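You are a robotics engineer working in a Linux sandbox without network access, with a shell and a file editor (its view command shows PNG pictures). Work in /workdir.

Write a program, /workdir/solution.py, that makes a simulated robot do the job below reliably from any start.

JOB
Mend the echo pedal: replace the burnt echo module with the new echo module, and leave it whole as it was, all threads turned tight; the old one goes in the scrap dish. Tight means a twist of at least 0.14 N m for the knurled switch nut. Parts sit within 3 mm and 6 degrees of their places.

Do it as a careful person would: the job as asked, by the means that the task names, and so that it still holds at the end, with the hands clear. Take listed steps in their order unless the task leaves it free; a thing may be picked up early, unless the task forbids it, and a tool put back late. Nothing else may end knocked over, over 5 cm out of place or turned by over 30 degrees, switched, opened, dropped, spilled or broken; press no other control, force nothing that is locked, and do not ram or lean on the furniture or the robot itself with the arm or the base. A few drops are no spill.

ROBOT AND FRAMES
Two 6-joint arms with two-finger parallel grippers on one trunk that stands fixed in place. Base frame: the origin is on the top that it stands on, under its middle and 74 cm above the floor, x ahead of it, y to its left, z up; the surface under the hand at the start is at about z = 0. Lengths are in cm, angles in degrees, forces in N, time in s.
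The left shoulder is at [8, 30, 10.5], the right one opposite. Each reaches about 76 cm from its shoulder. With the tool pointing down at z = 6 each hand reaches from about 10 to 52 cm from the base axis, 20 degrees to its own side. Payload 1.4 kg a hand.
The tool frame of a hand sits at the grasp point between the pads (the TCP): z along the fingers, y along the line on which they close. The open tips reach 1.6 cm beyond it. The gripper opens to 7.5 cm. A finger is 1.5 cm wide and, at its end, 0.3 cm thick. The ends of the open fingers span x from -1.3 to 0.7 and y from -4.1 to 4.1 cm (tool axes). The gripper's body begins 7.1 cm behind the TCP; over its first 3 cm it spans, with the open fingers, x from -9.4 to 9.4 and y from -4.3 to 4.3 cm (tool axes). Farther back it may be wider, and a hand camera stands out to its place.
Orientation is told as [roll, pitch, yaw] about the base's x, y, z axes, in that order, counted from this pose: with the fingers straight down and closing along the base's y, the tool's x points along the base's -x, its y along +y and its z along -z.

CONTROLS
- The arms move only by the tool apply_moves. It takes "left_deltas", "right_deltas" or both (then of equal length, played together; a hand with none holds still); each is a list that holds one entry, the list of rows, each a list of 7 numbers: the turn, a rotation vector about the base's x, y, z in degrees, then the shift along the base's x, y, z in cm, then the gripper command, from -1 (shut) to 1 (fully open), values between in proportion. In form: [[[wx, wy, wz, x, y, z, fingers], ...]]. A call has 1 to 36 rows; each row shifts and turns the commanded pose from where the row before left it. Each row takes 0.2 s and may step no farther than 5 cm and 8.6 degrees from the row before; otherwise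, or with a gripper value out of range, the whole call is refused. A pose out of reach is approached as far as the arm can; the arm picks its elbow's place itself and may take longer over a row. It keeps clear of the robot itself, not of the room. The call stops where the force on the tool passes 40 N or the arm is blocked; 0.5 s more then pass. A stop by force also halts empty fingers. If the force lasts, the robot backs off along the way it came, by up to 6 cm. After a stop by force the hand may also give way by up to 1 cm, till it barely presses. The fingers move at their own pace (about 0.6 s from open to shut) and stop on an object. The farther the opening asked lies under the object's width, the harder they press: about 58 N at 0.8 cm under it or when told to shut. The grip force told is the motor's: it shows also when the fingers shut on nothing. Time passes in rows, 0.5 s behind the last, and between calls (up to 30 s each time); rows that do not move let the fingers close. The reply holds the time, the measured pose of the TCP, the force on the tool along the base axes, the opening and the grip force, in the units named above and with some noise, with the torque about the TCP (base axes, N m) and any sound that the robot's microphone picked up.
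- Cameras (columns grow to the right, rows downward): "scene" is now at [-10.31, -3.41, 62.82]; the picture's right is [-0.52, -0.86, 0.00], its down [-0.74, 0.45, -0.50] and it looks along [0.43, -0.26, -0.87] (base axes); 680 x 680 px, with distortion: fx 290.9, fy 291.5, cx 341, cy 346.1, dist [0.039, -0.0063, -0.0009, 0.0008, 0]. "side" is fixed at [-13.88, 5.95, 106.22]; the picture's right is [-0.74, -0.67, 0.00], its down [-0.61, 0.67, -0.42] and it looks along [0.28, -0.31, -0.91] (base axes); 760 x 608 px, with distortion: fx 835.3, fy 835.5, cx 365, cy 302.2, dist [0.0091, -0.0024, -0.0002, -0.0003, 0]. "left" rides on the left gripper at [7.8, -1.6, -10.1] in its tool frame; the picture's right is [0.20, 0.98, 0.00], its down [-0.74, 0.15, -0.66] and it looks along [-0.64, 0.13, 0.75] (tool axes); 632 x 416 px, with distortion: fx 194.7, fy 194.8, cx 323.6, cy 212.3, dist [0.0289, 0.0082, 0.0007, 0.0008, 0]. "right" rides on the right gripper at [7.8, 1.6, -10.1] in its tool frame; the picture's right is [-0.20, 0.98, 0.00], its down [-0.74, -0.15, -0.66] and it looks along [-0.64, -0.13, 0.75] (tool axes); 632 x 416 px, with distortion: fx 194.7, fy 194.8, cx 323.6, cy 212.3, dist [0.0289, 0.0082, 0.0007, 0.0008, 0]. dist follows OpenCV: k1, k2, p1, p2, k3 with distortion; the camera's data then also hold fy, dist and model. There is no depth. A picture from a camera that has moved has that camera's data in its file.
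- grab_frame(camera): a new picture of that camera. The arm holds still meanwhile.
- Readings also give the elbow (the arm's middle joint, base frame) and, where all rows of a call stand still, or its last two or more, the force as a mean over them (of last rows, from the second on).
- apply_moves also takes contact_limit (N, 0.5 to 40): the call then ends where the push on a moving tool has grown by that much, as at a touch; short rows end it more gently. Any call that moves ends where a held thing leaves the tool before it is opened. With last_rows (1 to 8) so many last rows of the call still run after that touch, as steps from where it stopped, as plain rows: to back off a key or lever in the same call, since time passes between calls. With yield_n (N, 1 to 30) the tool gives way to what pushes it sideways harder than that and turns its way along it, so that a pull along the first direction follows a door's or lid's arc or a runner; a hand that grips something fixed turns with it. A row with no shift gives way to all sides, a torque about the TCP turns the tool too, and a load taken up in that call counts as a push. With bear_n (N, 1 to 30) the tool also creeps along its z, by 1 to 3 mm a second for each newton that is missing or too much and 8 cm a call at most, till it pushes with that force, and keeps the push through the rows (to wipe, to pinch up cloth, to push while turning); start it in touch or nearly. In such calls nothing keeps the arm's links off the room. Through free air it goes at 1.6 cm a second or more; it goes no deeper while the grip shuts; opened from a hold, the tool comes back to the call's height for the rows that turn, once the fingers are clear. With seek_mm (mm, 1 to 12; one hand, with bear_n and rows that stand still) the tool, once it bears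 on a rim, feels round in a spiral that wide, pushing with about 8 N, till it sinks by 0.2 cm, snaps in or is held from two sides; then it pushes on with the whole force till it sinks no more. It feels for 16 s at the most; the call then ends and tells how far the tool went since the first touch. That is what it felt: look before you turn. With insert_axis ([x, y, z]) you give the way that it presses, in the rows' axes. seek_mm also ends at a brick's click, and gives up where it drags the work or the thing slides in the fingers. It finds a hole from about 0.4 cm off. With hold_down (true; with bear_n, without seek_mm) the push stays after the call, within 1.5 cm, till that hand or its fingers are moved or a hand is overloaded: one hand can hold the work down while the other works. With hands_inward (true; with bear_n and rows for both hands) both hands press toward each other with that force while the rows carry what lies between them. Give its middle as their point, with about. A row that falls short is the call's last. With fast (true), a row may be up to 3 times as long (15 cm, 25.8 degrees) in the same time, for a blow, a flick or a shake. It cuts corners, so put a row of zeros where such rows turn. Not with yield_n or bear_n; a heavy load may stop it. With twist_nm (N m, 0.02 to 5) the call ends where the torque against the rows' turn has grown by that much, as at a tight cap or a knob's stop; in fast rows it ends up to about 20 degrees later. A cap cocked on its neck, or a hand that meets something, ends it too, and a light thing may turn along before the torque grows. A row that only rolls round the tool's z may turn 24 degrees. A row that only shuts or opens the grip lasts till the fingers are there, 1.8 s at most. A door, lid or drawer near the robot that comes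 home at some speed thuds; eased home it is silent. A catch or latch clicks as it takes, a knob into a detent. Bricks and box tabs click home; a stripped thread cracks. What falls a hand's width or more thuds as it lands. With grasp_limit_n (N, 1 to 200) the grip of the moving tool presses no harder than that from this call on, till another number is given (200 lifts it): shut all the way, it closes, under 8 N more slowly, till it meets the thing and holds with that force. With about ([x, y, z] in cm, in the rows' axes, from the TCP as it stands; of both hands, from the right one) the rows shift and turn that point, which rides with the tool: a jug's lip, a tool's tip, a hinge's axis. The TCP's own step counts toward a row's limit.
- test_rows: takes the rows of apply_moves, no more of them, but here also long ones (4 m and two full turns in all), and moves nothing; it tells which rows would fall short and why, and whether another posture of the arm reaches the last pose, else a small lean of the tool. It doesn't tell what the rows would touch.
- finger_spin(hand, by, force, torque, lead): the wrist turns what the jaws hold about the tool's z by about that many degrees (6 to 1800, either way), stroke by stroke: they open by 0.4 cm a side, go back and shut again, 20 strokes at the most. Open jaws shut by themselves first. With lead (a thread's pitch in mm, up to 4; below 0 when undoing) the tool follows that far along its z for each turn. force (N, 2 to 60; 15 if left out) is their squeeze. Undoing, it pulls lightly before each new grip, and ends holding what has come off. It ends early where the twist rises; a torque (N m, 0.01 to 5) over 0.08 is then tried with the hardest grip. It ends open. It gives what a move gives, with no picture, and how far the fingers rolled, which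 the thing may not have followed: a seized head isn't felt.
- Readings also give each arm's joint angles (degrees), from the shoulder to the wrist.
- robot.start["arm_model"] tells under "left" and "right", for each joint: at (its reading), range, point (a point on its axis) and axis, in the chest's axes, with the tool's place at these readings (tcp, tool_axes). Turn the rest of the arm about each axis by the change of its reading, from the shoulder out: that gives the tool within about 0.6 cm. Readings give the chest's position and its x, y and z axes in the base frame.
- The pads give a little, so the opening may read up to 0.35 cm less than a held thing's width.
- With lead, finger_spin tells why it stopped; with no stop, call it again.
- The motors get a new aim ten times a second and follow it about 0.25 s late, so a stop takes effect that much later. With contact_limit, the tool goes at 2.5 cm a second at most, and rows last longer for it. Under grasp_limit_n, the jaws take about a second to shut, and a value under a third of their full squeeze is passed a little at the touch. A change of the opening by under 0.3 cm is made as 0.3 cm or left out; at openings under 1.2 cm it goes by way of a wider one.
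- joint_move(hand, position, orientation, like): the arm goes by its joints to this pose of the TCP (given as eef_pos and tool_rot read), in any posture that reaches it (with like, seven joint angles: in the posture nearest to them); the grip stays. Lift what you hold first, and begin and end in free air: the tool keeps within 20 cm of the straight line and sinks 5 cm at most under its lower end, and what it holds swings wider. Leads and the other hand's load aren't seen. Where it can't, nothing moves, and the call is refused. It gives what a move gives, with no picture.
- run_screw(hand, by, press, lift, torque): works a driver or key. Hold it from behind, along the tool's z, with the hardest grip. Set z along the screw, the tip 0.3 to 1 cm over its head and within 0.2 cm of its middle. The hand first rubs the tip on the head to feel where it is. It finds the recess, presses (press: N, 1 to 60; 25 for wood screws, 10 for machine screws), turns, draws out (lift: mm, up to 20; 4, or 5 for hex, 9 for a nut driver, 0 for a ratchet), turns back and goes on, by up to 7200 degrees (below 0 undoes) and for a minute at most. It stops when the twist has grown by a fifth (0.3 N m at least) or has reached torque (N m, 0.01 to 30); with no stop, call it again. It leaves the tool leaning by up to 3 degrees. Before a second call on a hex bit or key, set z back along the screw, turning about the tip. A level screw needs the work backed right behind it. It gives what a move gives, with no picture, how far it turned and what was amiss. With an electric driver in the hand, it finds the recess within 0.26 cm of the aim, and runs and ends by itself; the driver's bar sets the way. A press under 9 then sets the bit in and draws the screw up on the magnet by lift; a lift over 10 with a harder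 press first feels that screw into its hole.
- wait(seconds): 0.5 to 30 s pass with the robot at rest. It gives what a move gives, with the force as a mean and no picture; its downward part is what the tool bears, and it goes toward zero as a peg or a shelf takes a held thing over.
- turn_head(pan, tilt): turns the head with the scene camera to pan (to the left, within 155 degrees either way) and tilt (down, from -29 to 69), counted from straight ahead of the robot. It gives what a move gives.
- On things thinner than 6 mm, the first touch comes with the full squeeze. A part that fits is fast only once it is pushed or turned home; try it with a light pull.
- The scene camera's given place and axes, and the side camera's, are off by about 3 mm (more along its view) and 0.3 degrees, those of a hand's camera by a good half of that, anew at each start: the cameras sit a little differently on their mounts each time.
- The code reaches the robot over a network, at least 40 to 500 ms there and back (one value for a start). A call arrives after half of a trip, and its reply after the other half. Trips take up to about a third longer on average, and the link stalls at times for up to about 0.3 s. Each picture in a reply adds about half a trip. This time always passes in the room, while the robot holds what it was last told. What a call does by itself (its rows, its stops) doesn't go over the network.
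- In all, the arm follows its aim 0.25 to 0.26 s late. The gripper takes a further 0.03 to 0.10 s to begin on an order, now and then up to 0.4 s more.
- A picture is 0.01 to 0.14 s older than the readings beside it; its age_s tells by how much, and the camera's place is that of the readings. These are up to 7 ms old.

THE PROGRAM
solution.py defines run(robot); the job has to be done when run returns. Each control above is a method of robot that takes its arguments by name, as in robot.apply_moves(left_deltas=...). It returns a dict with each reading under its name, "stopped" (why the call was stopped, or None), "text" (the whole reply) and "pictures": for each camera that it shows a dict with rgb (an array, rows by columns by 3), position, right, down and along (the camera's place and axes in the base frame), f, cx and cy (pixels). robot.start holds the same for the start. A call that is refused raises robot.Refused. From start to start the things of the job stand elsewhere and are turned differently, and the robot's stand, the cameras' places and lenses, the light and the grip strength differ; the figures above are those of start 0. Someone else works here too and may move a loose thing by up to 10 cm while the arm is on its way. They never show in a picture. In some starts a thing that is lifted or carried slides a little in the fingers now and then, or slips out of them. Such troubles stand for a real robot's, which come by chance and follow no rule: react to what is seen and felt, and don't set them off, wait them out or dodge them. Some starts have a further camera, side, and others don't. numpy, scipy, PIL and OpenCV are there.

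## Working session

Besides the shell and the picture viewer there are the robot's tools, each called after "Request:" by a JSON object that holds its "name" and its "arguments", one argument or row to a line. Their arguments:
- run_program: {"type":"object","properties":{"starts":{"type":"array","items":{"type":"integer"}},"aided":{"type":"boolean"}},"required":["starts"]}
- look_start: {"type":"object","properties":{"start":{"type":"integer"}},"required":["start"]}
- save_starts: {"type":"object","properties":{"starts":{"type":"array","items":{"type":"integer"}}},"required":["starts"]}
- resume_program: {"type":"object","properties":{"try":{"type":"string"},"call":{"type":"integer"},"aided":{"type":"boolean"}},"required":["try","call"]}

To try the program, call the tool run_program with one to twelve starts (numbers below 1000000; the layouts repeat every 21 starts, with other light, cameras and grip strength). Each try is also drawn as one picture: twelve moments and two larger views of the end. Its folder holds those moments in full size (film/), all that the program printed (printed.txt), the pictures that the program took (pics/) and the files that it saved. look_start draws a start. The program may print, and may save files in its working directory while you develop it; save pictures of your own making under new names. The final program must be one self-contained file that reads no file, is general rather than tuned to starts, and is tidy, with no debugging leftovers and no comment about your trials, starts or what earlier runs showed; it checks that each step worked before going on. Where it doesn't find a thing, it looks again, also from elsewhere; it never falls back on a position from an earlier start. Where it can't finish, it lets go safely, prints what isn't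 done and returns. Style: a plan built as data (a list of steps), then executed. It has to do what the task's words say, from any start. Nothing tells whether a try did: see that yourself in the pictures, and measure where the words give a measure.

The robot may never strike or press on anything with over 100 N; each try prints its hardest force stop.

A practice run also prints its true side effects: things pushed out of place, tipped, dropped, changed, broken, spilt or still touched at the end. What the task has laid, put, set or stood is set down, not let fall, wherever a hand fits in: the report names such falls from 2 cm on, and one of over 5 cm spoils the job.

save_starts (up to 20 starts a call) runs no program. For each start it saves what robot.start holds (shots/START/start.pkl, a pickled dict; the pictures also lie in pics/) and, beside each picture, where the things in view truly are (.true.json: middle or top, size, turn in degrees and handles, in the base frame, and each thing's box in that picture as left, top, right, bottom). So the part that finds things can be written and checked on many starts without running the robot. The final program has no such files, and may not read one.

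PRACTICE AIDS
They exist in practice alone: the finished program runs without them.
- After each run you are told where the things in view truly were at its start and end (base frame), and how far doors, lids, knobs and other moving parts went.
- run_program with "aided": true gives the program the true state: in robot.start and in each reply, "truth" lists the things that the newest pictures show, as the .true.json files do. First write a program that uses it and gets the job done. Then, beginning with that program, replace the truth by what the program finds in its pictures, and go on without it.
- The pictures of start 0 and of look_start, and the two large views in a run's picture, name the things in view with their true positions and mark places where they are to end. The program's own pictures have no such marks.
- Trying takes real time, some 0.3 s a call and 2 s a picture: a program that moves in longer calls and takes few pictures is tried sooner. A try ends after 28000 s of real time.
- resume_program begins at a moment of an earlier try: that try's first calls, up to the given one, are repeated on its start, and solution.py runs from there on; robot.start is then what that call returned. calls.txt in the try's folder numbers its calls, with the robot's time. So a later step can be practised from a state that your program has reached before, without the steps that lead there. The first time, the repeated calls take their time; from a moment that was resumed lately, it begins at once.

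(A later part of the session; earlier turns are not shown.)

```bash
cd /workdir; cat src/g_plan.py src/i_run.py
```

```text
from f_bench import *

# ---------------------------------------------------------------- choosing poses and ways

IMPOSSIBLE = 30.0
HOLD_FORCE, PUSH_FORCES = 23, (27, 32, 36)
PAD = 0.6
TIP_CORNERS = np.array([(x, y, TIP) for x in (0.7, -0.46) for y in (0.27, -0.27)])
CHANCE = np.random.default_rng(0)


def crowding(margin, scale):
    """A cost that fades as a margin grows, and is forbidding below zero."""
    return np.where(margin > 0, np.exp(-np.maximum(margin, 0) / scale), IMPOSSIBLE - 3 * margin / scale)


def minimise(cost, low, high, count=600, rounds=6):
    """The best of random tries within bounds, drawn ever closer round the good ones; and its cost."""
    low, high = np.array(low, float), np.array(high, float)
    tries = CHANCE.uniform(low, high, (2 * count, len(low)))
    costs = cost(*tries.T)
    for k in range(rounds):
        best = np.argsort(costs)[:max(count // (8 << k), 4)]
        fresh = tries[CHANCE.choice(best, count // 2)]
        fresh = np.clip(fresh + CHANCE.normal(0, 0.1 * 0.65 ** k, fresh.shape) * (high - low), low, high)
        tries, costs = np.vstack([tries[best], fresh]), np.r_[costs[best], cost(*fresh.T)]
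    return tries[np.argmin(costs)], costs.min()


def grasp_of(part, yaw, pitch, along=0.0):
    """The tool's pose in a part's axes, and the width that it shuts on."""
    choice = np.round(np.asarray(yaw) / 360 * len(part.spans)).astype(int) % len(part.spans)
    tool = pose(rotation=turn(stack(0, pitch, 0)) @ DOWN) @ pose((0, 0, PAD - TIP))
    height = part.pinch - carry(tool, TIP_CORNERS)[..., 2].min(-1)
    return flat(along, 0, height, choice * 360 / len(part.spans)) @ tool, part.spans[choice]


def fingertip_on(x, y, z, lean_x, lean_y, spin):
    """The pose at which the shut fingers touch a level surface at a point."""
    tool = tool_at(stack(0, 0, 0, lean_x, lean_y, spin))
    corners = carry(tool, TIP_CORNERS)
    middle = corners.mean(-2)
    return flat(x - middle[..., 0], y - middle[..., 1], z - corners[..., 2].min(-1)) @ tool


def opening_for(part, span):
    return np.minimum(span + (1.7 if part.wide else 0.9), 7.5)


class Planner:
    def __init__(self, bench):
        self.bench, self.rig, self.pedal = bench, bench.rig, bench.pedal

    def strain(self, hand, tools, width, without=()):
        """A cost for the nearness of joint stops and of things at each of the poses."""
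        room = self.bench.room(hand.link.beads(tools, width), without)
        slim, bulky = room[..., :SLIM_BEADS], room[..., SLIM_BEADS:]
        return (2 * crowding(hand.link.freedom(hand.aim(tools)) - 4, 6) + 2 * crowding(bulky.min(-1) - 0.5, 0.7)
                + crowding(slim.min(-1), 0.05) + 0.3 * np.exp(-slim.clip(0) / 0.15).sum(-1))

    def best_hand(self, cost, low, high, count=200, rounds=4):
        """The hand and the numbers that suit a cost best; no hand if nothing does."""
        options = [(*minimise(lambda *a: cost(hand, *a), low, high, count, rounds), hand) for hand in self.rig.hands]
        choice, value, hand = min(options, key=lambda option: option[1])
        log("best", hand.side, choice, value)  # dev
        return (hand if value < IMPOSSIBLE else None), choice

    def grasp_strain(self, hand, part, frames, yaw, pitch, along):
        grasp, span = grasp_of(part, yaw, pitch, along)
        cost = (pitch / 22) ** 2 + (along / 4) ** 2
        for frame in frames:
            cost = cost + self.strain(hand, frame @ grasp, opening_for(part, span), [part])
            cost = cost + crowding(hand.link.freedom(hand.aim(raised(frame @ grasp, 3 + part.clear))) - 4, 4)
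        return cost

    def grasp(self, part, frames):
        """The hand, grasp and span that suit a part at all of these frames, or None."""
        limits = np.array([180, 35, max(part.size[0] / 2 - 4.5, 0)])
        hand, choice = self.best_hand(lambda hand, *a: self.grasp_strain(hand, part, frames, *a), -limits, limits)
        return hand and (hand, *grasp_of(part, *choice))

    def hold_strain(self, holder, tools, width, x, y, lean_x, lean_y, spin):
        """The same cost for a hand that holds the pedal down while the other passes through tools."""
        top = COVER_Z if self.bench.parts["cover"].seated else BOARD_Z
        hold = self.bench.frame_of(self.pedal) @ fingertip_on(x, y, top, lean_x, lean_y, spin)
        worker = self.rig.other(holder)
        aim = holder.aim(hold)
        lead = holder.link.lead_for(aim, HOLD_FORCE)
        body = holder.link.hull(hold, 0.0)[:, 6:]
        commands = np.concatenate([holder.link.hull(tool, 0.0)[:, 6:] for tool in (aim, lead)], 1)
        apart = np.min([np.minimum(bead_gap(body, worker.link.hull(tool, width)) - 0.8,
                                   bead_gap(commands, worker.link.hull(worker.aim(tool), width)))
                        for tool in tools], 0)
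        freedom = np.minimum(holder.link.freedom(lead), holder.link.freedom(holder.aim(raised(hold, 4))))
        return (self.strain(holder, raised(hold, 0.45), 0.3) + 5 * crowding(apart, 0.9) + 2 * crowding(freedom - 4, 5)
                + (np.hypot(lean_x, lean_y) / 35) ** 4 + (y / 2) ** 4), hold

    def pair(self, cost, low, high):
        """The worker and the numbers that suit a cost of both hands best."""
        low, high = [*low, -7.1, -1.9, -45, -45, -180], [*high, 7.1, 1.9, 45, 45, 180]
        for count in (600, 2000):
            hand, choice = self.best_hand(lambda *a: cost(*a)[0], low, high, count, 8)
            if hand:
                return hand, choice[:-5], inv(self.bench.frame_of(self.pedal)) @ cost(hand, *choice[:, None])[1][0]
        raise Trouble("no way to bring both hands to the pedal")

    def pull(self, part):
        """The worker, its grasp and span, and the other hand's pose on the pedal, for pulling a part off."""
        frame, at = self.bench.frame_of(part), part.seat[0, 3]

        def cost(hand, yaw, pitch, x, y, *lean):
            grasp, span = grasp_of(part, yaw, pitch)
            tools = [raised(frame @ grasp, height) for height in (0, 4)]
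            strain, hold = self.hold_strain(self.rig.other(hand), tools, opening_for(part, span), x, y, *lean)
            lever = np.max([(8 - at) / (8 - x), (8 + at) / (8 + x), 2.8 / (2.8 - np.abs(y))], 0)
            return strain + self.grasp_strain(hand, part, [frame], yaw, pitch, 0.0) + 1.2 * lever ** 2, hold

        hand, choice, hold = self.pair(cost, (-180, -35), (180, 35))
        return hand, *grasp_of(part, *choice), hold

    def screwing(self, nut):
        """The worker, the least and most yaw of its strokes, and the other hand's pose on the pedal."""
        frame = pose((self.bench.frame_of(self.pedal) @ nut.seat)[:3, 3])

        def cost(hand, middle, sweep, *holding):
            grasps = [grasp_of(nut, middle + share * sweep, 0 * middle) for share in np.linspace(-0.5, 0.5, 5)]
            tools, width = [frame @ grasp for grasp, _ in grasps], opening_for(nut, nut.spans[0])
            lifted = [raised(tool, 3.5) for tool in tools]
            strain, hold = self.hold_strain(self.rig.other(hand), tools + lifted, width, *holding)
            rolls = [hand.link.posture(tool)["q"][:, 5] for tool in (tools[0], tools[-1])]
            strain += np.max([self.strain(hand, raised(tool, 0.3), width, [nut]) for tool in tools], 0)
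            return strain + IMPOSSIBLE * (np.abs(np.abs(rolls[1] - rolls[0]) - sweep) > 30) + 500 / sweep, hold

        hand, (middle, sweep), hold = self.pair(cost, (-180, 60), (180, 160))
        return hand, middle - sweep / 2, middle + sweep / 2, hold

    def pushing(self, part):
        """The hand, and its pose in the pedal's axes, for pushing on the top of a seated part."""
        def push(*lean):
            return fingertip_on(part.seat[0, 3], 0, part.seat[2, 3] + part.size[2], *lean)

        def cost(hand, *lean):
            tools = self.bench.frame_of(self.pedal) @ push(*lean)
            aims = hand.aim(raised(tools, 4)), hand.link.lead_for(hand.aim(tools), PUSH_FORCES[1])
            return (self.strain(hand, raised(tools, 0.1), 0.3, [part]) + (np.hypot(*lean[:2]) / 12) ** 2
                    + sum(crowding(hand.link.freedom(aim) - 4, 4) for aim in aims))

        hand, lean = self.best_hand(cost, (-35, -35, -180), (35, 35, 180))
        if hand is None:
            raise Trouble(f"no hand can push on the {part.name}")
        return hand, push(*lean)

    def viewpoint(self, hand, thing, width, liking):
        """A pose from which a hand's camera sees a thing from near by. liking: a further cost of the tool's
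        poses and the camera's places in the thing's axes."""
        frame = self.bench.frame_of(thing)
        corners = carry(frame, stack(*np.meshgrid([-3, -1, 1, 3], [-3, 3], [1, 9])).reshape(-1, 3) * thing.size / 6)
        fingers = [(solid, inv(hand.mount), 0.3) for solid in gripper(width)]

        def cost(*numbers):
            tools = flat(*frame[:2, 3]) @ tool_at(stack(*numbers))
            points = carry(inv(tools @ hand.mount), corners)
            seen = unhidden(points.reshape(-1, 3), fingers).reshape(points.shape[:2])
            seen &= np.all(np.abs(points[..., :2]) < points[..., 2:] * [1.35, 0.9], -1)
            return (8 * (1 - seen.mean(1)) + norm(points, -1).mean(1) / 4 + self.strain(hand, raised(tools, -1), width)
                    + liking(tools, (inv(frame) @ tools @ hand.mount)[:, :3, 3]))

        choice, value = minimise(cost, (-22, -22, 4, -40, -40, -180), (22, 22, 14, 40, 40, 180), 500, 8)
        log("viewpoint", hand.side, choice, value)  # dev
        if value > IMPOSSIBLE:
            raise Trouble(f"the {hand.side} hand cannot get a view of the {thing.name}")
        return flat(*frame[:2, 3]) @ tool_at(choice)

    def overlook(self, hand, thing, roll):
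        """A view from well above, with the wrist near a roll."""
        def liking(tools, eyes):
            room = self.bench.room(hand.link.beads(tools, 4.5)).min(-1)
            turned = stack(hand.link.posture(tools)["q"][:, 5] - roll, tilt_of(tools @ pose(rotation=DOWN))) / 20
            aside = norm(tools[:, :2, 3] - self.bench.frame_of(thing)[:2, 3], 1)
            return dot(turned, turned) + aside / 5 + crowding(room - 3.0, 0.3)

        return self.viewpoint(hand, thing, 4.5, liking)

    def free_room(self, part):
        """For each cell, the distance to the nearest place that is not known to be bare table."""
        points = stack(*np.moveaxis(GRID[::2, ::2], -1, 0), 0.5, 0)
        taken = self.bench.room(points, [part]) < 0.25
        wood = cv2.morphologyEx(self.bench.wood.astype(np.uint8), cv2.MORPH_CLOSE, np.ones((5, 5), np.uint8))
        return distances(taken.repeat(2, 0).repeat(2, 1) | (wood == 0))

    def place(self, hand, part, low, high, liking):
        """Where to set a held part down: liking gives the frames and own costs for x, y and yaw."""
        def cost(*numbers):
            frames, own = liking(*numbers)
            tools, width = frames @ inv(part.frame), opening_for(part, hand.width)
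            lifted = crowding(hand.link.freedom(hand.aim(raised(tools, 4))) - 4, 4)
            return own + self.strain(hand, raised(tools, 0.1), width) + lifted

        choice, value = minimise(cost, low, high)
        log("place", part.name, choice, value)  # dev
        return liking(*choice[:, None])[0][0] if value < IMPOSSIBLE else None

    def parking(self, hand, part, next_place):
        """A bare spot for a held part, near where it goes next."""
        free, reach = self.free_room(part), 1.0 if part.wide else 1.7
        tool_yaw = hand.link.coordinates(hand.tool)[5] - yaw_of(self.bench.frame_of(part))

        def liking(x, y, yaw):
            frames = flat(x, y, 0, yaw - tool_yaw)
            room = free[cells(carry(frames, part.beads[:, :3]))].min(-1) - 0.4
            own = 3 * crowding(room - reach, 0.8) + norm(frames[:, :2, 3] - next_place[:2, 3], 1) / 8
            return frames, own + (wrap(yaw - tool_yaw - yaw_of(next_place), part.period or 1) / 90) ** 2

        return self.place(hand, part, (7, -55, -180), (38, 55, 180), liking)

    def in_dish(self, hand, part, dish):
        def liking(x, y, yaw):
            return dish.frame @ flat(x, y, DISH_FLOOR, yaw), (x / 2) ** 2 + (y / 1.5) ** 2

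        return self.place(hand, part, (-2.2, -1.2, -180), (2.2, 1.2, 180), liking)

    def route(self, hand, goal, width):
        """Corners of a way through free air to a goal, and by how much it lacks the wanted margins."""
        start, end, other = hand.link.coordinates(hand.tool), hand.link.coordinates(goal), self.rig.other(hand)
        arm, hull = other.beads()[10:], other.link.hull(other.command, other.width)[10:]
        scale = np.array([1, 1, 1, 0.15, 0.15, 0.12])
        steps = int(np.clip(norm((end - start) * scale) / 2.5, 5, 22))

        def corners(height, x, y, share):
            first, last = (stack(*point[:2], np.maximum(point[2], height), *point[3:]) for point in (start, end))
            middle = (first + last) / 2 + stack(x, y, 0, *np.outer(end[3:] - start[3:], share))
            return np.stack(np.broadcast_arrays(start, first, middle, last, end), 1)

        def margins(points):
            tools = tool_at(points)
            beads, aims = hand.beads(tools, width), hand.aim(tools)
            apart = np.minimum(bead_gap(beads[..., 10:, :], arm), bead_gap(hand.link.hull(aims, width), hull))
            return stack(self.bench.room(beads).min(-1), apart / 2, hand.link.freedom(aims) / 4)

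        at_ends = margins(np.array([start, end]))

        def cost(*numbers):
            way = corners(*numbers)
            points = np.concatenate([np.linspace(way[:, k], way[:, k + 1], count + 1, axis=1)[:, 1:]
                                     for k, count in enumerate((2, steps, steps, 2))], 1)
            wanted = np.minimum(*(margin + 0.15 * norm((points - point) * scale, -1)[..., None] - 0.15
                                  for margin, point in zip(at_ends, (start, end))))
            had = margins(points)
            lack, pinch = ((np.minimum(wanted, most) - had).max((1, 2)).clip(0) for most in (1.3, (1.3, 1.9, 3.0)))
            length = norm(np.diff(way, axis=1) * scale, -1).sum(1)
            return 36 * lack + 4 * pinch + length / 30 + way[:, 2, 2] * (0.3 if hand.part else 0.02), lack, pinch

        heights = np.arange(min(start[2], end[2]), 18.5, 1.0)
        numbers = stack(heights, 0, 0, 0)
        costs, lack, pinch = cost(*numbers.T)
        choice = numbers[np.argmin(costs)]
        if (lack + pinch / 4)[np.argmin(costs)] > 0.1:
            detour, value = minimise(lambda *a: cost(*a)[0], (heights[0], -18, -18, -0.5), (18, 18, 18, 0.5), 60, 4)
            choice = detour if value < costs.min() else choice
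        log("route", hand.side, choice, np.ravel(cost(*choice[:, None])[1:]))  # dev
        return tool_at(corners(*choice[:, None])[0, 1:]), cost(*choice[:, None])[1][0]
from h_job import *

# ---------------------------------------------------------------- the plan

ATTEMPTS = 6
PLAN = [
    ("survey",),
    ("calibrate", "left"),
    ("calibrate", "right"),
    ("pull_off", "knob 3"),
    ("park", "knob 3"),
    ("pull_off", "knob 2"),
    ("park", "knob 2"),
    ("pull_off", "knob 1"),
    ("park", "knob 1"),
    ("unscrew", "nut"),
    ("park", "nut"),
    ("lift_off", "cover"),
    ("park", "cover"),
    ("pull_off", "burnt module"),
    ("discard", "burnt module"),
    ("plug_in", "new module", 0.25),
    ("fit", "cover", 0.3),
    ("screw_on", "nut", 0.9),
    ("plug_in", "knob 1", 0.45),
    ("plug_in", "knob 2", 0.45),
    ("plug_in", "knob 3", 0.45),
    ("withdraw",),
]


def tried(action, *arguments):
    """Runs an action and tells whether it worked."""
    try:
        action(*arguments)
    except Trouble as trouble:
        print(f"{action.__name__}: {trouble}")
        log("TROUBLE", action.__name__, trouble)  # dev
        return False
    return True


def recover(job, empty_hands):
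    """Frees the hands, the one that holds the pedal last, and may set down what they carry."""
    for hand in sorted(job.rig.hands, key=lambda hand: hand.duty == "hold"):
        tried(job.free, hand)
    for hand in job.rig.hands if empty_hands else ():
        tried(job.put_aside, hand)


def carry_out(job, action, *arguments):
    for attempt in range(ATTEMPTS):
        if tried(getattr(job, action), *arguments):
            return True
        recover(job, attempt % 2 == 1)
    return False


def run(robot):
    job = Job(robot)
    for index, step in enumerate(PLAN):
        if not carry_out(job, *step):
            tried(job.withdraw)
            print("Not done:", "; ".join(" ".join(left[:2]) for left in PLAN[index:]))
            return
    print("The pedal is mended and the burnt module is in the scrap dish.")
```

```bash
cd /workdir; cat src/f_bench.py src/d_things.py
```

```text
from e_rig import *

# ---------------------------------------------------------------- the bench: looking, finding and free room

CELL, GRID_CORNER = 0.25, np.array([1.0, -62.0])
GRID = stack(*np.meshgrid(np.arange(180), np.arange(496), indexing="ij")) * CELL + GRID_CORNER
CLUTTER_HEIGHT = 5.0
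LOOSE_SPREAD = spread_of(0.5, 0.5, 0.02, 0.3, 0.3, 8.0)
GRIP_SPREAD = spread_of(0.1, 0.03, 0.03, 0.5, 1.0, 1.0)
LEEWAYS = dict(pedal=((0.02, 0.02, 0.1), (0.3, 0.3, 2.0), (1.5, 1.5, 8.0)),
               loose=((0.02, 0.02, 0, 0, 0, 0.5), (1.0, 1.0, 0, 0, 0, 10.0)),
               held=((0.03, 0.03, 0.02, 0.3, 0.3, 0.3), (0.25, 0.25, 0.25, 5.0, 5.0, 3.0)))
FAIR_MATCH, GOOD_MATCH = 0.48, 0.74
SEAT_SPREAD = spread_of(0.04, 0.04, 0.3, 0.3, 0.3, 0.3)
LIFT_SPREAD = spread_of(0.2, 0.2, 0.1, 1.0, 0.7, 1.0)
FIXED_CAMERA_SPREAD = spread_of(1.0, 1.0, 0.5, 0.5, 0.5, 6.0)


def cells(points):
    index = np.round((points[..., :2] - GRID_CORNER) / CELL).astype(int)
    return tuple(np.moveaxis(np.clip(index, 0, np.array(GRID.shape[:2]) - 1), -1, 0))


def distances(mask):
    """For each cell, the distance (cm) to the nearest one of the mask."""
    return np.minimum(cv2.distanceTransform((~mask).astype(np.uint8), cv2.DIST_L2, 5), 400) * CELL


class Sight:
    """A picture, with the arms as they stood in it."""

    def __init__(self, rig, name, picture=None):
        self.view = View(picture or rig.call("grab_frame", camera=name)["pictures"][name])
        self.hand = next((hand for hand in rig.hands if hand.side == name), None)
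        others = [hand for hand in rig.hands if hand is not self.hand]
        self.arms = Balls(np.vstack([hand.link.beads(hand.tool, hand.width) for hand in others]))
        if self.hand:
            self.hand.arrive(self.view.told @ inv(self.hand.told_mount))
            self.hand.fit_mount(self.view)
            self.fingers = [(solid, inv(self.hand.mount), 0.12) for solid in gripper(self.hand.width)]

    @property
    def camera(self):
        return self.hand.tool @ self.hand.mount if self.hand else self.view.told


class Bench:
    def __init__(self, rig):
        self.rig, self.belief, self.parts = rig, rig.belief, make_parts()
        self.pedal, self.leaflet = Pedal(self.parts), Leaflet()
        self.spares, self.scrap = Dish("spares dish", (-0.37, 0.55, 0.22)), Dish("scrap dish", (0.37, 0.29, 0.2))
        self.fixtures = blocks_of([Prism(circle(5.5), 0, 4), Prism(circle(3.6), 0, 14)])
        for hand in rig.hands:
            foot = hand.link.base[:2]
            self.fixtures += blocks_of([Prism(circle(4.2, foot), 0, 8), Prism(rounded(7.4, 20.5, at=foot), 0, 1.5)])
        self.attended = None
        self.chart([])

    # what stands where

    def frame_of(self, thing):
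        if thing is self.pedal:
            return None if thing.frame is None else flat(*np.insert(self.belief.mean[PEDAL], 2, 0))
        if thing.hand:
            return thing.hand.tool @ thing.frame
        if thing.seated and self.pedal.frame is not None:
            return raised(self.frame_of(self.pedal) @ thing.seat, thing.lift)
        return None if thing.seated else thing.frame

    def obstacles(self, without=()):
        """The frame and the blocks of each thing that stands on the table."""
        things = [self.leaflet, self.spares, self.scrap, self.pedal]
        things += [part for part in self.parts.values() if not part.hand]
        known = [(self.frame_of(thing), thing.blocks) for thing in things if thing not in without]
        return [(np.eye(4), self.fixtures)] + [entry for entry in known if entry[0] is not None]

    def room(self, beads, without=()):
        """Each sphere's distance, up to 4 cm, from the table and all that is on it."""
        points, radii = beads[..., :3].reshape(-1, 3), beads[..., 3].ravel()
        over_clutter = np.hypot(self.from_clutter[cells(points)], np.maximum(points[:, 2] - CLUTTER_HEIGHT, 0))
        room = np.minimum(np.minimum(points[:, 2], over_clutter) - radii, 4.0)
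        for frame, blocks in self.obstacles(without):
            local, corners = carry(inv(frame), points), np.vstack([block.corners for block in blocks])
            outside = np.maximum(corners.min(0) - local, local - corners.max(0)).max(1)
            near = np.flatnonzero(outside - radii < room)
            for block in blocks if len(near) else ():
                room[near] = np.minimum(room[near], block.distance(local[near]) - radii[near])
        return room.reshape(beads.shape[:-1])

    def support(self, frame):
        """The height of what a part at this place stands on."""
        return DISH_FLOOR if self.spares.holds(frame) or self.scrap.holds(frame) else 0.0

    # looking

    def blockers(self, sight, thing=None, grow=0.0):
        """What may hide a thing in a sight."""
        back, own = inv(sight.camera), [thing]
        own += [part for part in self.parts.values() if part.seated and thing is self.pedal]
        found = [(sight.arms, back, 0.3 + grow)]
        found += [(block, back @ frame, grow) for frame, blocks in self.obstacles(own) for block in blocks]
        for held in [part for part in self.parts.values() if part.hand and part is not thing]:
            found += [(block, back @ self.frame_of(held), 0.1) for block in held.blocks]
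        return found + (sight.fingers if sight.hand else [])

    def survey_map(self, sight, height, thing=None, grow=0.0):
        """The table's cells as a sight shows them at a height: tints against the wood's, and which are seen."""
        points = carry(inv(sight.camera), stack(*np.moveaxis(GRID, -1, 0), height))
        pixels = sight.view.project(points)
        coarse = points[::2, ::2]
        seen = unhidden(coarse.reshape(-1, 3), self.blockers(sight, thing, grow)).reshape(coarse.shape[:2])
        seen = seen.repeat(2, 0).repeat(2, 1) & sight.view.inside(pixels) & (points[..., 2] > 0.4 * norm(points, -1))
        tints = sight.view.tints(pixels)[..., :2]
        wood = seen & (norm(tints - WOOD, -1) < 0.25) & (GRID[..., 0] < 30)
        return tints - (np.median(tints[wood], 0) if wood.sum() > 200 else WOOD), seen

    def chart(self, sights):
        """Maps what fixed cameras show of bare table and of other people's things."""
        self.wood, known = np.zeros((2,) + GRID.shape[:2], bool)
        for sight in sights:
            tints, seen = self.survey_map(sight, 0.0, grow=0.8)
            self.wood |= seen & (norm(cv2.GaussianBlur(tints, (0, 0), 1.0), -1) < 0.13)
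            known |= seen
        clutter = cv2.morphologyEx((known & ~self.wood).astype(np.uint8), cv2.MORPH_OPEN, np.ones((7, 7), np.uint8))
        self.from_clutter = distances(clutter.astype(bool) & (GRID[..., 0] > 12))

    def spot(self, sight, thing):
        """Looks all over a sight for a thing, by its colour and then by its edges; tells if it was found."""
        tints, seen = self.survey_map(sight, 0.8 * thing.size[2], thing)
        mask = (seen & (norm(tints - thing.tint[:2], -1) < thing.tint[2])).astype(np.uint8)
        count, labels = cv2.connectedComponents(cv2.morphologyEx(mask, cv2.MORPH_CLOSE, np.ones((3, 3), np.uint8)))
        shares = np.bincount(labels.ravel(), minlength=count)[1:] * CELL ** 2 / thing.size[:2].prod()
        back, blockers, fits = inv(sight.camera), self.blockers(sight, thing), []
        spread = FIXED_CAMERA_SPREAD + (spread_of(0, 0, 0.5, 2, 2, 0) if sight.hand else 0)
        for label in [k + 1 for k in np.argsort(np.abs(np.log(shares)))[:4] if 0.3 < shares[k] < 3.5]:
            (x, y), (length, width), yaw = cv2.minAreaRect(GRID[labels == label].astype(np.float32))
            step = 90 if np.ptp(thing.size[:2]) < 3 else 180
            yaw += 90 * (width > length)
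            for yaw in [yaw] if thing.round else np.arange(yaw, yaw + thing.period, step):
                frame = flat(x, y, self.support(flat(x, y)) if isinstance(thing, Part) else 0, yaw)
                fits.append(search(sight.view, thing.shape, back @ frame, 0.7 + 0.12 * thing.size[0],
                                   0 if thing.round else 20, spread, blockers, 2))
        top = stack(*np.meshgrid(*[np.linspace(-0.4, 0.4, 7)] * 2), 0).reshape(-1, 3) * thing.size
        fits = [fit for fit in fits if fit.match > 0.65 and self.in_view(fit, thing) > 0.55
                and mask[cells(carry(sight.camera @ fit.frame, top))].mean() > 0.3
                and not self.taken(sight.camera @ fit.frame, thing)]
        log("spot", thing.name, [(f.match, f.seen, (sight.camera @ f.frame)[:3, 3]) for f in fits])  # dev
        if fits:
            frame = sight.camera @ max(fits, key=lambda fit: fit.match * fit.seen).frame
            heading = 0.0 if self.pedal.frame is None else yaw_of(self.pedal.frame) - yaw_of(frame)
            self.put(thing, frame @ flat(yaw=180 * (thing.period == 180 and abs(wrap(heading)) > 90)))
        return bool(fits)

    def taken(self, frame, thing):
        """Tells whether another thing of about its size is known to stand where a thing seems to be."""
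        others = [self.frame_of(other) for other in [self.pedal, *self.parts.values()]
                  if other is not thing and not other.hand and not other.seated
                  and 0.4 < other.size[0] / thing.size[0] < 2.5]
        return any(other is not None and norm(other[:2, 3] - frame[:2, 3]) < 1.6 for other in others)

    def spot_leaflet(self, sight):
        self.leaflet.frame = None
        back, blockers = inv(sight.camera), self.blockers(sight, self.leaflet)
        fits = [search(sight.view, self.leaflet.shape, back @ flat(42, y, 0, -90), (6, 8), 20,
                       FIXED_CAMERA_SPREAD, blockers) for y in range(-40, 41, 10)]
        fit = max(fits, key=lambda fit: fit.match * np.sqrt(fit.seen))
        log("leaflet", fit.match, fit.seen, (sight.camera @ fit.frame)[:3, 3])  # dev
        if fit.match > 0.55:
            self.put(self.leaflet, sight.camera @ fit.frame)
        return fit.match > 0.55

    @staticmethod
    def in_view(fit, thing):
        return fit.seen / max(visible_edges(thing.shape, fit.frame)[2].sum(), 1)

    def put(self, thing, frame):
        thing.frame = flat(*frame[:2, 3], self.support(frame) if isinstance(thing, Part) else 0, yaw_of(frame))
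        if thing is self.pedal:
            self.belief.mean[PEDAL] = *frame[:2, 3], yaw_of(frame)
            self.belief.recast(PEDAL, 0, spread_of(0.6, 0.6, 2.0))

    def slopes_of(self, thing):
        """How a thing's frame steps, in its own axes, with each entry of the belief."""
        frame, slopes = self.frame_of(thing), np.zeros((6, STATES))
        if thing is self.pedal or thing.seated:
            slopes[:2, PEDAL] = np.c_[frame[:2, :2].T, [0, 0 if thing is self.pedal else np.radians(thing.seat[0, 3])]]
            slopes[5, PEDAL] = 0, 0, 1
            return slopes
        slopes[:, PART] = np.eye(6)
        return slopes + thing.hand.slopes(frame) if thing.hand else slopes

    def attend(self, part, spread):
        """Makes a loose part the one whose place the belief holds."""
        self.attended = part
        self.belief.recast(PART, 0, spread)

    def see(self, sight, thing):
        """Seeks the pedal or the attended part in a hand's picture, ever farther from where it is expected, and
        learns from that where it and the hands are; tells whether it was found."""
        frame, slots = self.frame_of(thing), PEDAL if thing is self.pedal else PART
        slopes = self.slopes_of(thing) - sight.hand.slopes(frame)
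        expected, blockers, best, merit = inv(sight.camera) @ frame, self.blockers(sight, thing), None, FAIR_MATCH
        for level, sigmas in enumerate(LEEWAYS["pedal" if thing is self.pedal else "held" if thing.hand else "loose"]):
            cov = self.belief.cov.copy()
            cov[slots, slots] += spread_of(*np.minimum(sigmas, 0.5 if thing.round and thing.hand else 99))
            spread = slopes @ cov @ slopes.T + FLOOR_SPREAD
            fit = locate(sight.view, thing.shape, expected, spread, blockers, not thing.round)
            step = own_gap(fit.frame, expected)
            surprise = step @ np.linalg.solve(spread, step)
            log("measure", sight.hand.side, thing.name, fit.match, int(fit.seen), surprise, step, np.sqrt(np.diag(spread)))  # dev
            trace(sight, thing, fit, blockers)  # dev
            if fit.match - 0.07 * level > merit and fit.seen > 5 * thing.size[0] and surprise < 45:
                best, merit = (cov, spread, step, fit.information / 3), fit.match - 0.07 * level
            if merit > GOOD_MATCH:
                break
        if best:
            self.belief.cov = best[0]
            self.belief.learn(slopes, *best[1:])
            if self.attended:
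                self.attended.frame = self.attended.frame @ nudge(np.eye(4), self.belief.mean[PART])
            self.belief.mean[PART] = 0
            if thing.pointed:
                thing.frame = thing.frame @ flat(yaw=self.askew(sight, thing))
        return bool(best)

    def askew(self, sight, part):
        """By how much a part's pointer is turned from where it is thought to point."""
        return pointer_yaw(sight.view, inv(sight.camera) @ self.frame_of(part)) if part.pointed else 0.0

    def gauge(self, sight, part):
        """Measures how high a part stands on its seat; tells whether it is there."""
        seat = inv(sight.camera) @ self.frame_of(self.pedal) @ part.seat
        fit = max((fit_edges(sight.view, part.shape, seat @ flat(z=lift), SEAT_SPREAD, self.blockers(sight, part),
                             (3, 2, 2)) for lift in np.arange(0, part.entry, 0.25)), key=lambda fit: fit.match)
        log("gauge", part.name, fit.match, fit.seen, own_gap(fit.frame, seat), "was", part.lift)  # dev
        trace(sight, part, fit, self.blockers(sight, part))  # dev
        if fit.match > FAIR_MATCH:
            self.reseat(part, True, max(own_gap(fit.frame, seat)[2], 0.0))
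        return fit.match > FAIR_MATCH

    def stays_down(self, sight, part, rise):
        """Tells whether the pedal has stayed on the table, rather than risen or tipped with a lifted part."""
        frame, x = inv(sight.camera) @ self.frame_of(self.pedal), part.seat[0, 3]
        heel = -8.0 if x > -1 else 8.0
        tipped = flat(heel) @ pose(rotation=turn((0, np.degrees(rise / (heel - x)), 0))) @ flat(-heel)
        fit = max((fit_edges(sight.view, self.pedal.shape, frame @ way, LIFT_SPREAD, self.blockers(sight, self.pedal),
                             (6, 4, 3, 2, 2)) for way in (np.eye(4), tipped, flat(z=rise))), key=lambda fit: fit.match)
        log("pedal lift", rise, fit.match, carry(inv(frame) @ fit.frame, (x, 0, 0))[2])  # dev
        return fit.match > FAIR_MATCH and carry(inv(frame) @ fit.frame, (x, 0, 0))[2] < rise / 2

    # changes

    def attach(self, part, hand, grasp):
        """Notes that the fingers have shut on a part, which centres it and lays it along the pads."""
        frame = self.frame_of(part)
        axes = np.kron(np.eye(2), turn((0, 0, yaw_of(grasp) - 180)))
        kept = axes @ np.diag([1, 0, 1, 0, 1, len(part.spans) > 4]) @ axes.T
        self.belief.recast(PART, kept @ (self.slopes_of(part) - hand.slopes(frame)), axes @ GRIP_SPREAD @ axes.T)
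        part.frame = inv(grasp) @ nudge(np.eye(4), kept @ own_gap(inv(hand.tool) @ frame, inv(grasp)))
        part.hand, hand.part, self.attended = hand, part, part
        self.reseat(part, False)

    def detach(self, part, seated=False):
        frame = self.frame_of(part)
        self.put(part, frame)
        part.hand.part, part.hand, self.attended = None, None, None
        self.reseat(part, seated, max(frame[2, 3] - part.seat[2, 3], 0.0))

    def lose(self, thing):
        """Notes that a thing's place is no longer known."""
        if thing.hand:
            self.detach(thing)
        elif thing.seated:
            self.reseat(thing, False)
        thing.frame, self.attended = None, None if thing is self.attended else self.attended

    def reseat(self, part, seated, lift=0.0):
        part.seated, part.lift, part.fitted = seated, lift, part.fitted and seated
        self.pedal.assemble()
from c_vis import *

# ---------------------------------------------------------------- the things of the job

KNOB_X, SOCKET_X, SWITCH_X = (-6.21, -3.01, 0.2), 3.1, 6.3
BOARD_Z, COVER_Z, DISH_FLOOR = 1.2, 3.7, 0.4
WOOD = np.array([0.16, -0.36])


def posts():
    """The shafts and the switch's neck, which stand out of the cover."""
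    return ([Prism(circle(0.29, (x, 0)), 3.54, 4.71, (0.4, 0, 0.2)) for x in KNOB_X]
            + [Prism(circle(0.57, (SWITCH_X, 0)), 3.46, 4.48, (0.2, 0, 0.3)),
               Prism(circle(0.44, (SWITCH_X, 0)), 4.48, 5.28, (0.4, 0, 0.3))])


def board():
    """The base plate with its circuit board."""
    pieces = [Prism(rounded(15.8, 5.55), 0, 0.72, (0.4, 0, 0), 0.25),
              Prism(rounded(15.04, 4.81), 0.72, BOARD_Z, (0.7, 0, 0), 0.25),
              Prism(rounded(1.72, 1.72, at=(SWITCH_X, 0)), BOARD_Z, 3.46, (0.7, 1, 1)),
              Prism(rounded(2.68, 3.85, at=(SOCKET_X, 0)), BOARD_Z, 1.74, (0.4, 0.7, 0))]
    for x in KNOB_X:
        pieces += [Prism(circle(0.77, (x, 0)), BOARD_Z, 3.54, (1, 0, 0)),
                   Prism(circle(0.31, (x + 1.21, 1.65)), BOARD_Z, 2.21, (0.3, 0, 0.5))]
        pieces += [Mark([(x + side, -2.1, 1.43), (x + side, -1.3, 1.43)]) for side in (-0.71, 0.71)]
    return pieces


def cover_shape(x, z):
    holes = [loop(circle(0.385, (x + at, 0)), z + 3.1, 0.5) for at in KNOB_X]
    holes.append(loop(circle(0.653, (x + SWITCH_X, 0)), z + 3.1, 0.5))
    return [Prism(rounded(16, 5.81, 0.45, (x, 0)), z, z + 3.1, (1, 0 if z else 0.7, 0.7), 0.25)] + holes


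def knob_shape(x, z):
    return [Prism(circle(0.84, (x, 0)), z, z + 1.5)]


def pointer_yaw(view, frame):
    """By how much a knob's dark pointer is turned from the y axis of its frame (camera axes); 0 if unseen."""
    def light(yaws, asides, radii):
        points = stack(*np.meshgrid(asides, radii, indexing="ij"), 1.59).reshape(-1, 3)
        pixels = view.project(carry(frame @ flat(yaw=yaws), points))
        return view.tints(pixels)[..., 2].reshape(len(yaws), len(asides), len(radii))

    yaws, asides, radii = np.arange(-180.0, 180.0, 2), np.linspace(-0.2, 0.2, 21), np.linspace(0.1, 0.62, 12)
    bands = light(yaws, [-0.18, 0, 0.18], radii[3:])
    dark = np.median(bands[:, [0, 2]].min(1) - bands[:, 1], 1)
    yaw = yaws[np.argmax(dark)]
    for _ in range(3):
        band = np.exp(light([yaw], asides, radii)[0])
        weights = np.maximum(0.25 * band.min(0) + 0.75 * band[[0, -1]].min(0) - band, 0) + 1e-9
        middles = np.r_[asides @ weights / weights.sum(0), 0]
        yaw -= np.degrees(np.linalg.lstsq(np.vstack([stack(1, radii), [0.6, 0]]), middles, rcond=None)[0][1])
    log("pointer", dark.max(), yaws[np.argmax(dark)], yaw - yaws[np.argmax(dark)])  # dev
    return float(wrap(yaw)) if dark.max() > 0.25 else 0.0


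def nut_shape(x, z):
    return [Prism(circle(1.04, (x, 0)), z, z + 0.9, (0.6, 0.3, 0.3)), loop(circle(0.62, (x, 0)), z + 0.9, 0.6)]


def module_shape(x, z):
    return [Prism(rounded(2.2, 3.4, at=(x, 0)), z, z + 1.8, (1, 0.3, 0.7))]


def dish_shape(x, z):
    return [Prism(rounded(11, 9, at=(x, 0)), z, z + 1.4, (1, 0.7, 1), 0.3)]


def leaflet_shape(x, z):
    corners = [(-21, -9.65, 0), (21, -9.65, 0), (21, 5.5, 26.5), (-21, 5.5, 26.5), (-21, -9.65, 0)]
    return [Mark(np.array(corners) + [x, 0, z], pitch=0.5)]


def blocks_of(shape):
    return [piece.block() for piece in shape if isinstance(piece, Prism)]


class Thing:
    """Something on the table. Its frame has its origin under its middle; tint is its colour against the
    table's, with the leeway for it; it looks the same after a turn by period."""

    def __init__(self, name, build, size, tint=None, period=180):
        self.name, self.shape, self.size = name, build(0, 0), np.array(size, float)
        self.tint, self.period, self.round = tint, period, size[0] == size[1]
        self.blocks = blocks_of(self.shape)
        self.frame, self.seated, self.hand, self.pointed = None, False, None, False


class Dish(Thing):
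    def __init__(self, name, tint):
        super().__init__(name, dish_shape, (11, 9, 1.4), tint)
        walls = [rounded(11, 0.4, at=(0, 4.3 * side)) for side in (1, -1)]
        walls += [rounded(0.4, 9, at=(5.3 * side, 0)) for side in (1, -1)]
        self.blocks = blocks_of([Prism(wall, 0, 1.4) for wall in walls] + [Prism(rounded(11, 9), 0, DISH_FLOOR)])

    def holds(self, frame, margin=0.0):
        if frame is None or self.frame is None:
            return False
        return bool(np.all(np.abs(carry(inv(self.frame), frame[:3, 3])[:2]) < self.size[:2] / 2 - margin))


class Leaflet(Thing):
    def __init__(self):
        super().__init__("leaflet", leaflet_shape, (42, 19.3, 26.5))
        self.blocks = [Block(pose((0, -0.9, 12.25), turn((-29.8, 0, 0))), (21.0, 2.0, 15.3))]


class Part(Thing):
    """A part of the pedal. It is seated, held (its frame is then in the tool's axes) or lies loose.
    seat: its x and z in the pedal; clear: the lift that takes it off its seat; pinch: the height of the
    fingertips over its foot; spans: its widths for the evenly spaced turns of the hand that take it."""

    def __init__(self, name, build, size, tint, period, seat, clear, pinch, spans):
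        super().__init__(name, build, size, tint, period)
        self.build, self.seat = build, flat(seat[0], 0, seat[1])
        self.clear, self.entry, self.pinch, self.spans = clear, min(clear, 1.85), pinch, np.array(spans)
        self.wide, self.pointed = size[0] > 4, build is knob_shape
        self.seated, self.lift, self.fitted, self.home = True, 0.0, False, False
        x, y = (np.linspace(-1, 1, 1 + int(np.ceil(s / 1.6))) * (s / 2 - 0.4) for s in self.size[:2])
        self.beads = stack(*np.meshgrid(x, y, [0.4, self.size[2] - 0.4]), 0.4).reshape(-1, 4)


class Pedal(Thing):
    """The base with the parts that are seated on it."""

    def __init__(self, parts):
        super().__init__("pedal", cover_shape, (16, 5.8, COVER_Z), period=360)
        self.parts, self.posts, self.board = parts, posts(), board()
        self.assemble()

    def assemble(self):
        shut = self.parts["cover"].seated
        self.tint = self.parts["cover"].tint if shut else (-0.65, 0.08, 0.42)
        self.shape = self.posts + (self.board[:1] if shut else self.board)
        self.blocks = blocks_of(self.shape)
        self.shape = self.posts if shut else self.shape
        for part in self.parts.values():
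            if part.seated and not (shut and part.seat[2, 3] == BOARD_Z):
                self.shape = self.shape + part.build(part.seat[0, 3], part.seat[2, 3] + part.lift)


def make_parts():
    parts = [Part(f"knob {k + 1}", knob_shape, (1.7, 1.7, 1.55), (-0.15, 0.19, 0.13), 360, (x, 3.8), 0.95, 0.3,
                  [1.7] * 360) for k, x in enumerate(KNOB_X)]
    parts.append(Part("nut", nut_shape, (2.15, 2.15, 0.9), (-0.15, 0.28, 0.2), 0, (SWITCH_X, COVER_Z), 1.6, 0.22,
                      [2.15] * 360))
    parts.append(Part("cover", cover_shape, (16, 5.8, 3.1), (-0.73, 0.35, 0.38), 360, (0, 0.6), 4.7, 1.3,
                      [5.8] * 2))
    for name, tint in (("burnt module", (0.0, 0.2, 0.2)), ("new module", (0.35, -0.15, 0.3))):
        parts.append(Part(name, module_shape, (2.2, 3.4, 1.8), tint, 180, (SOCKET_X, BOARD_Z), 0.6, 0.92,
                          [3.4, 2.2] * 2))
    parts[-1].seated = False
    return {part.name: part for part in parts}
```

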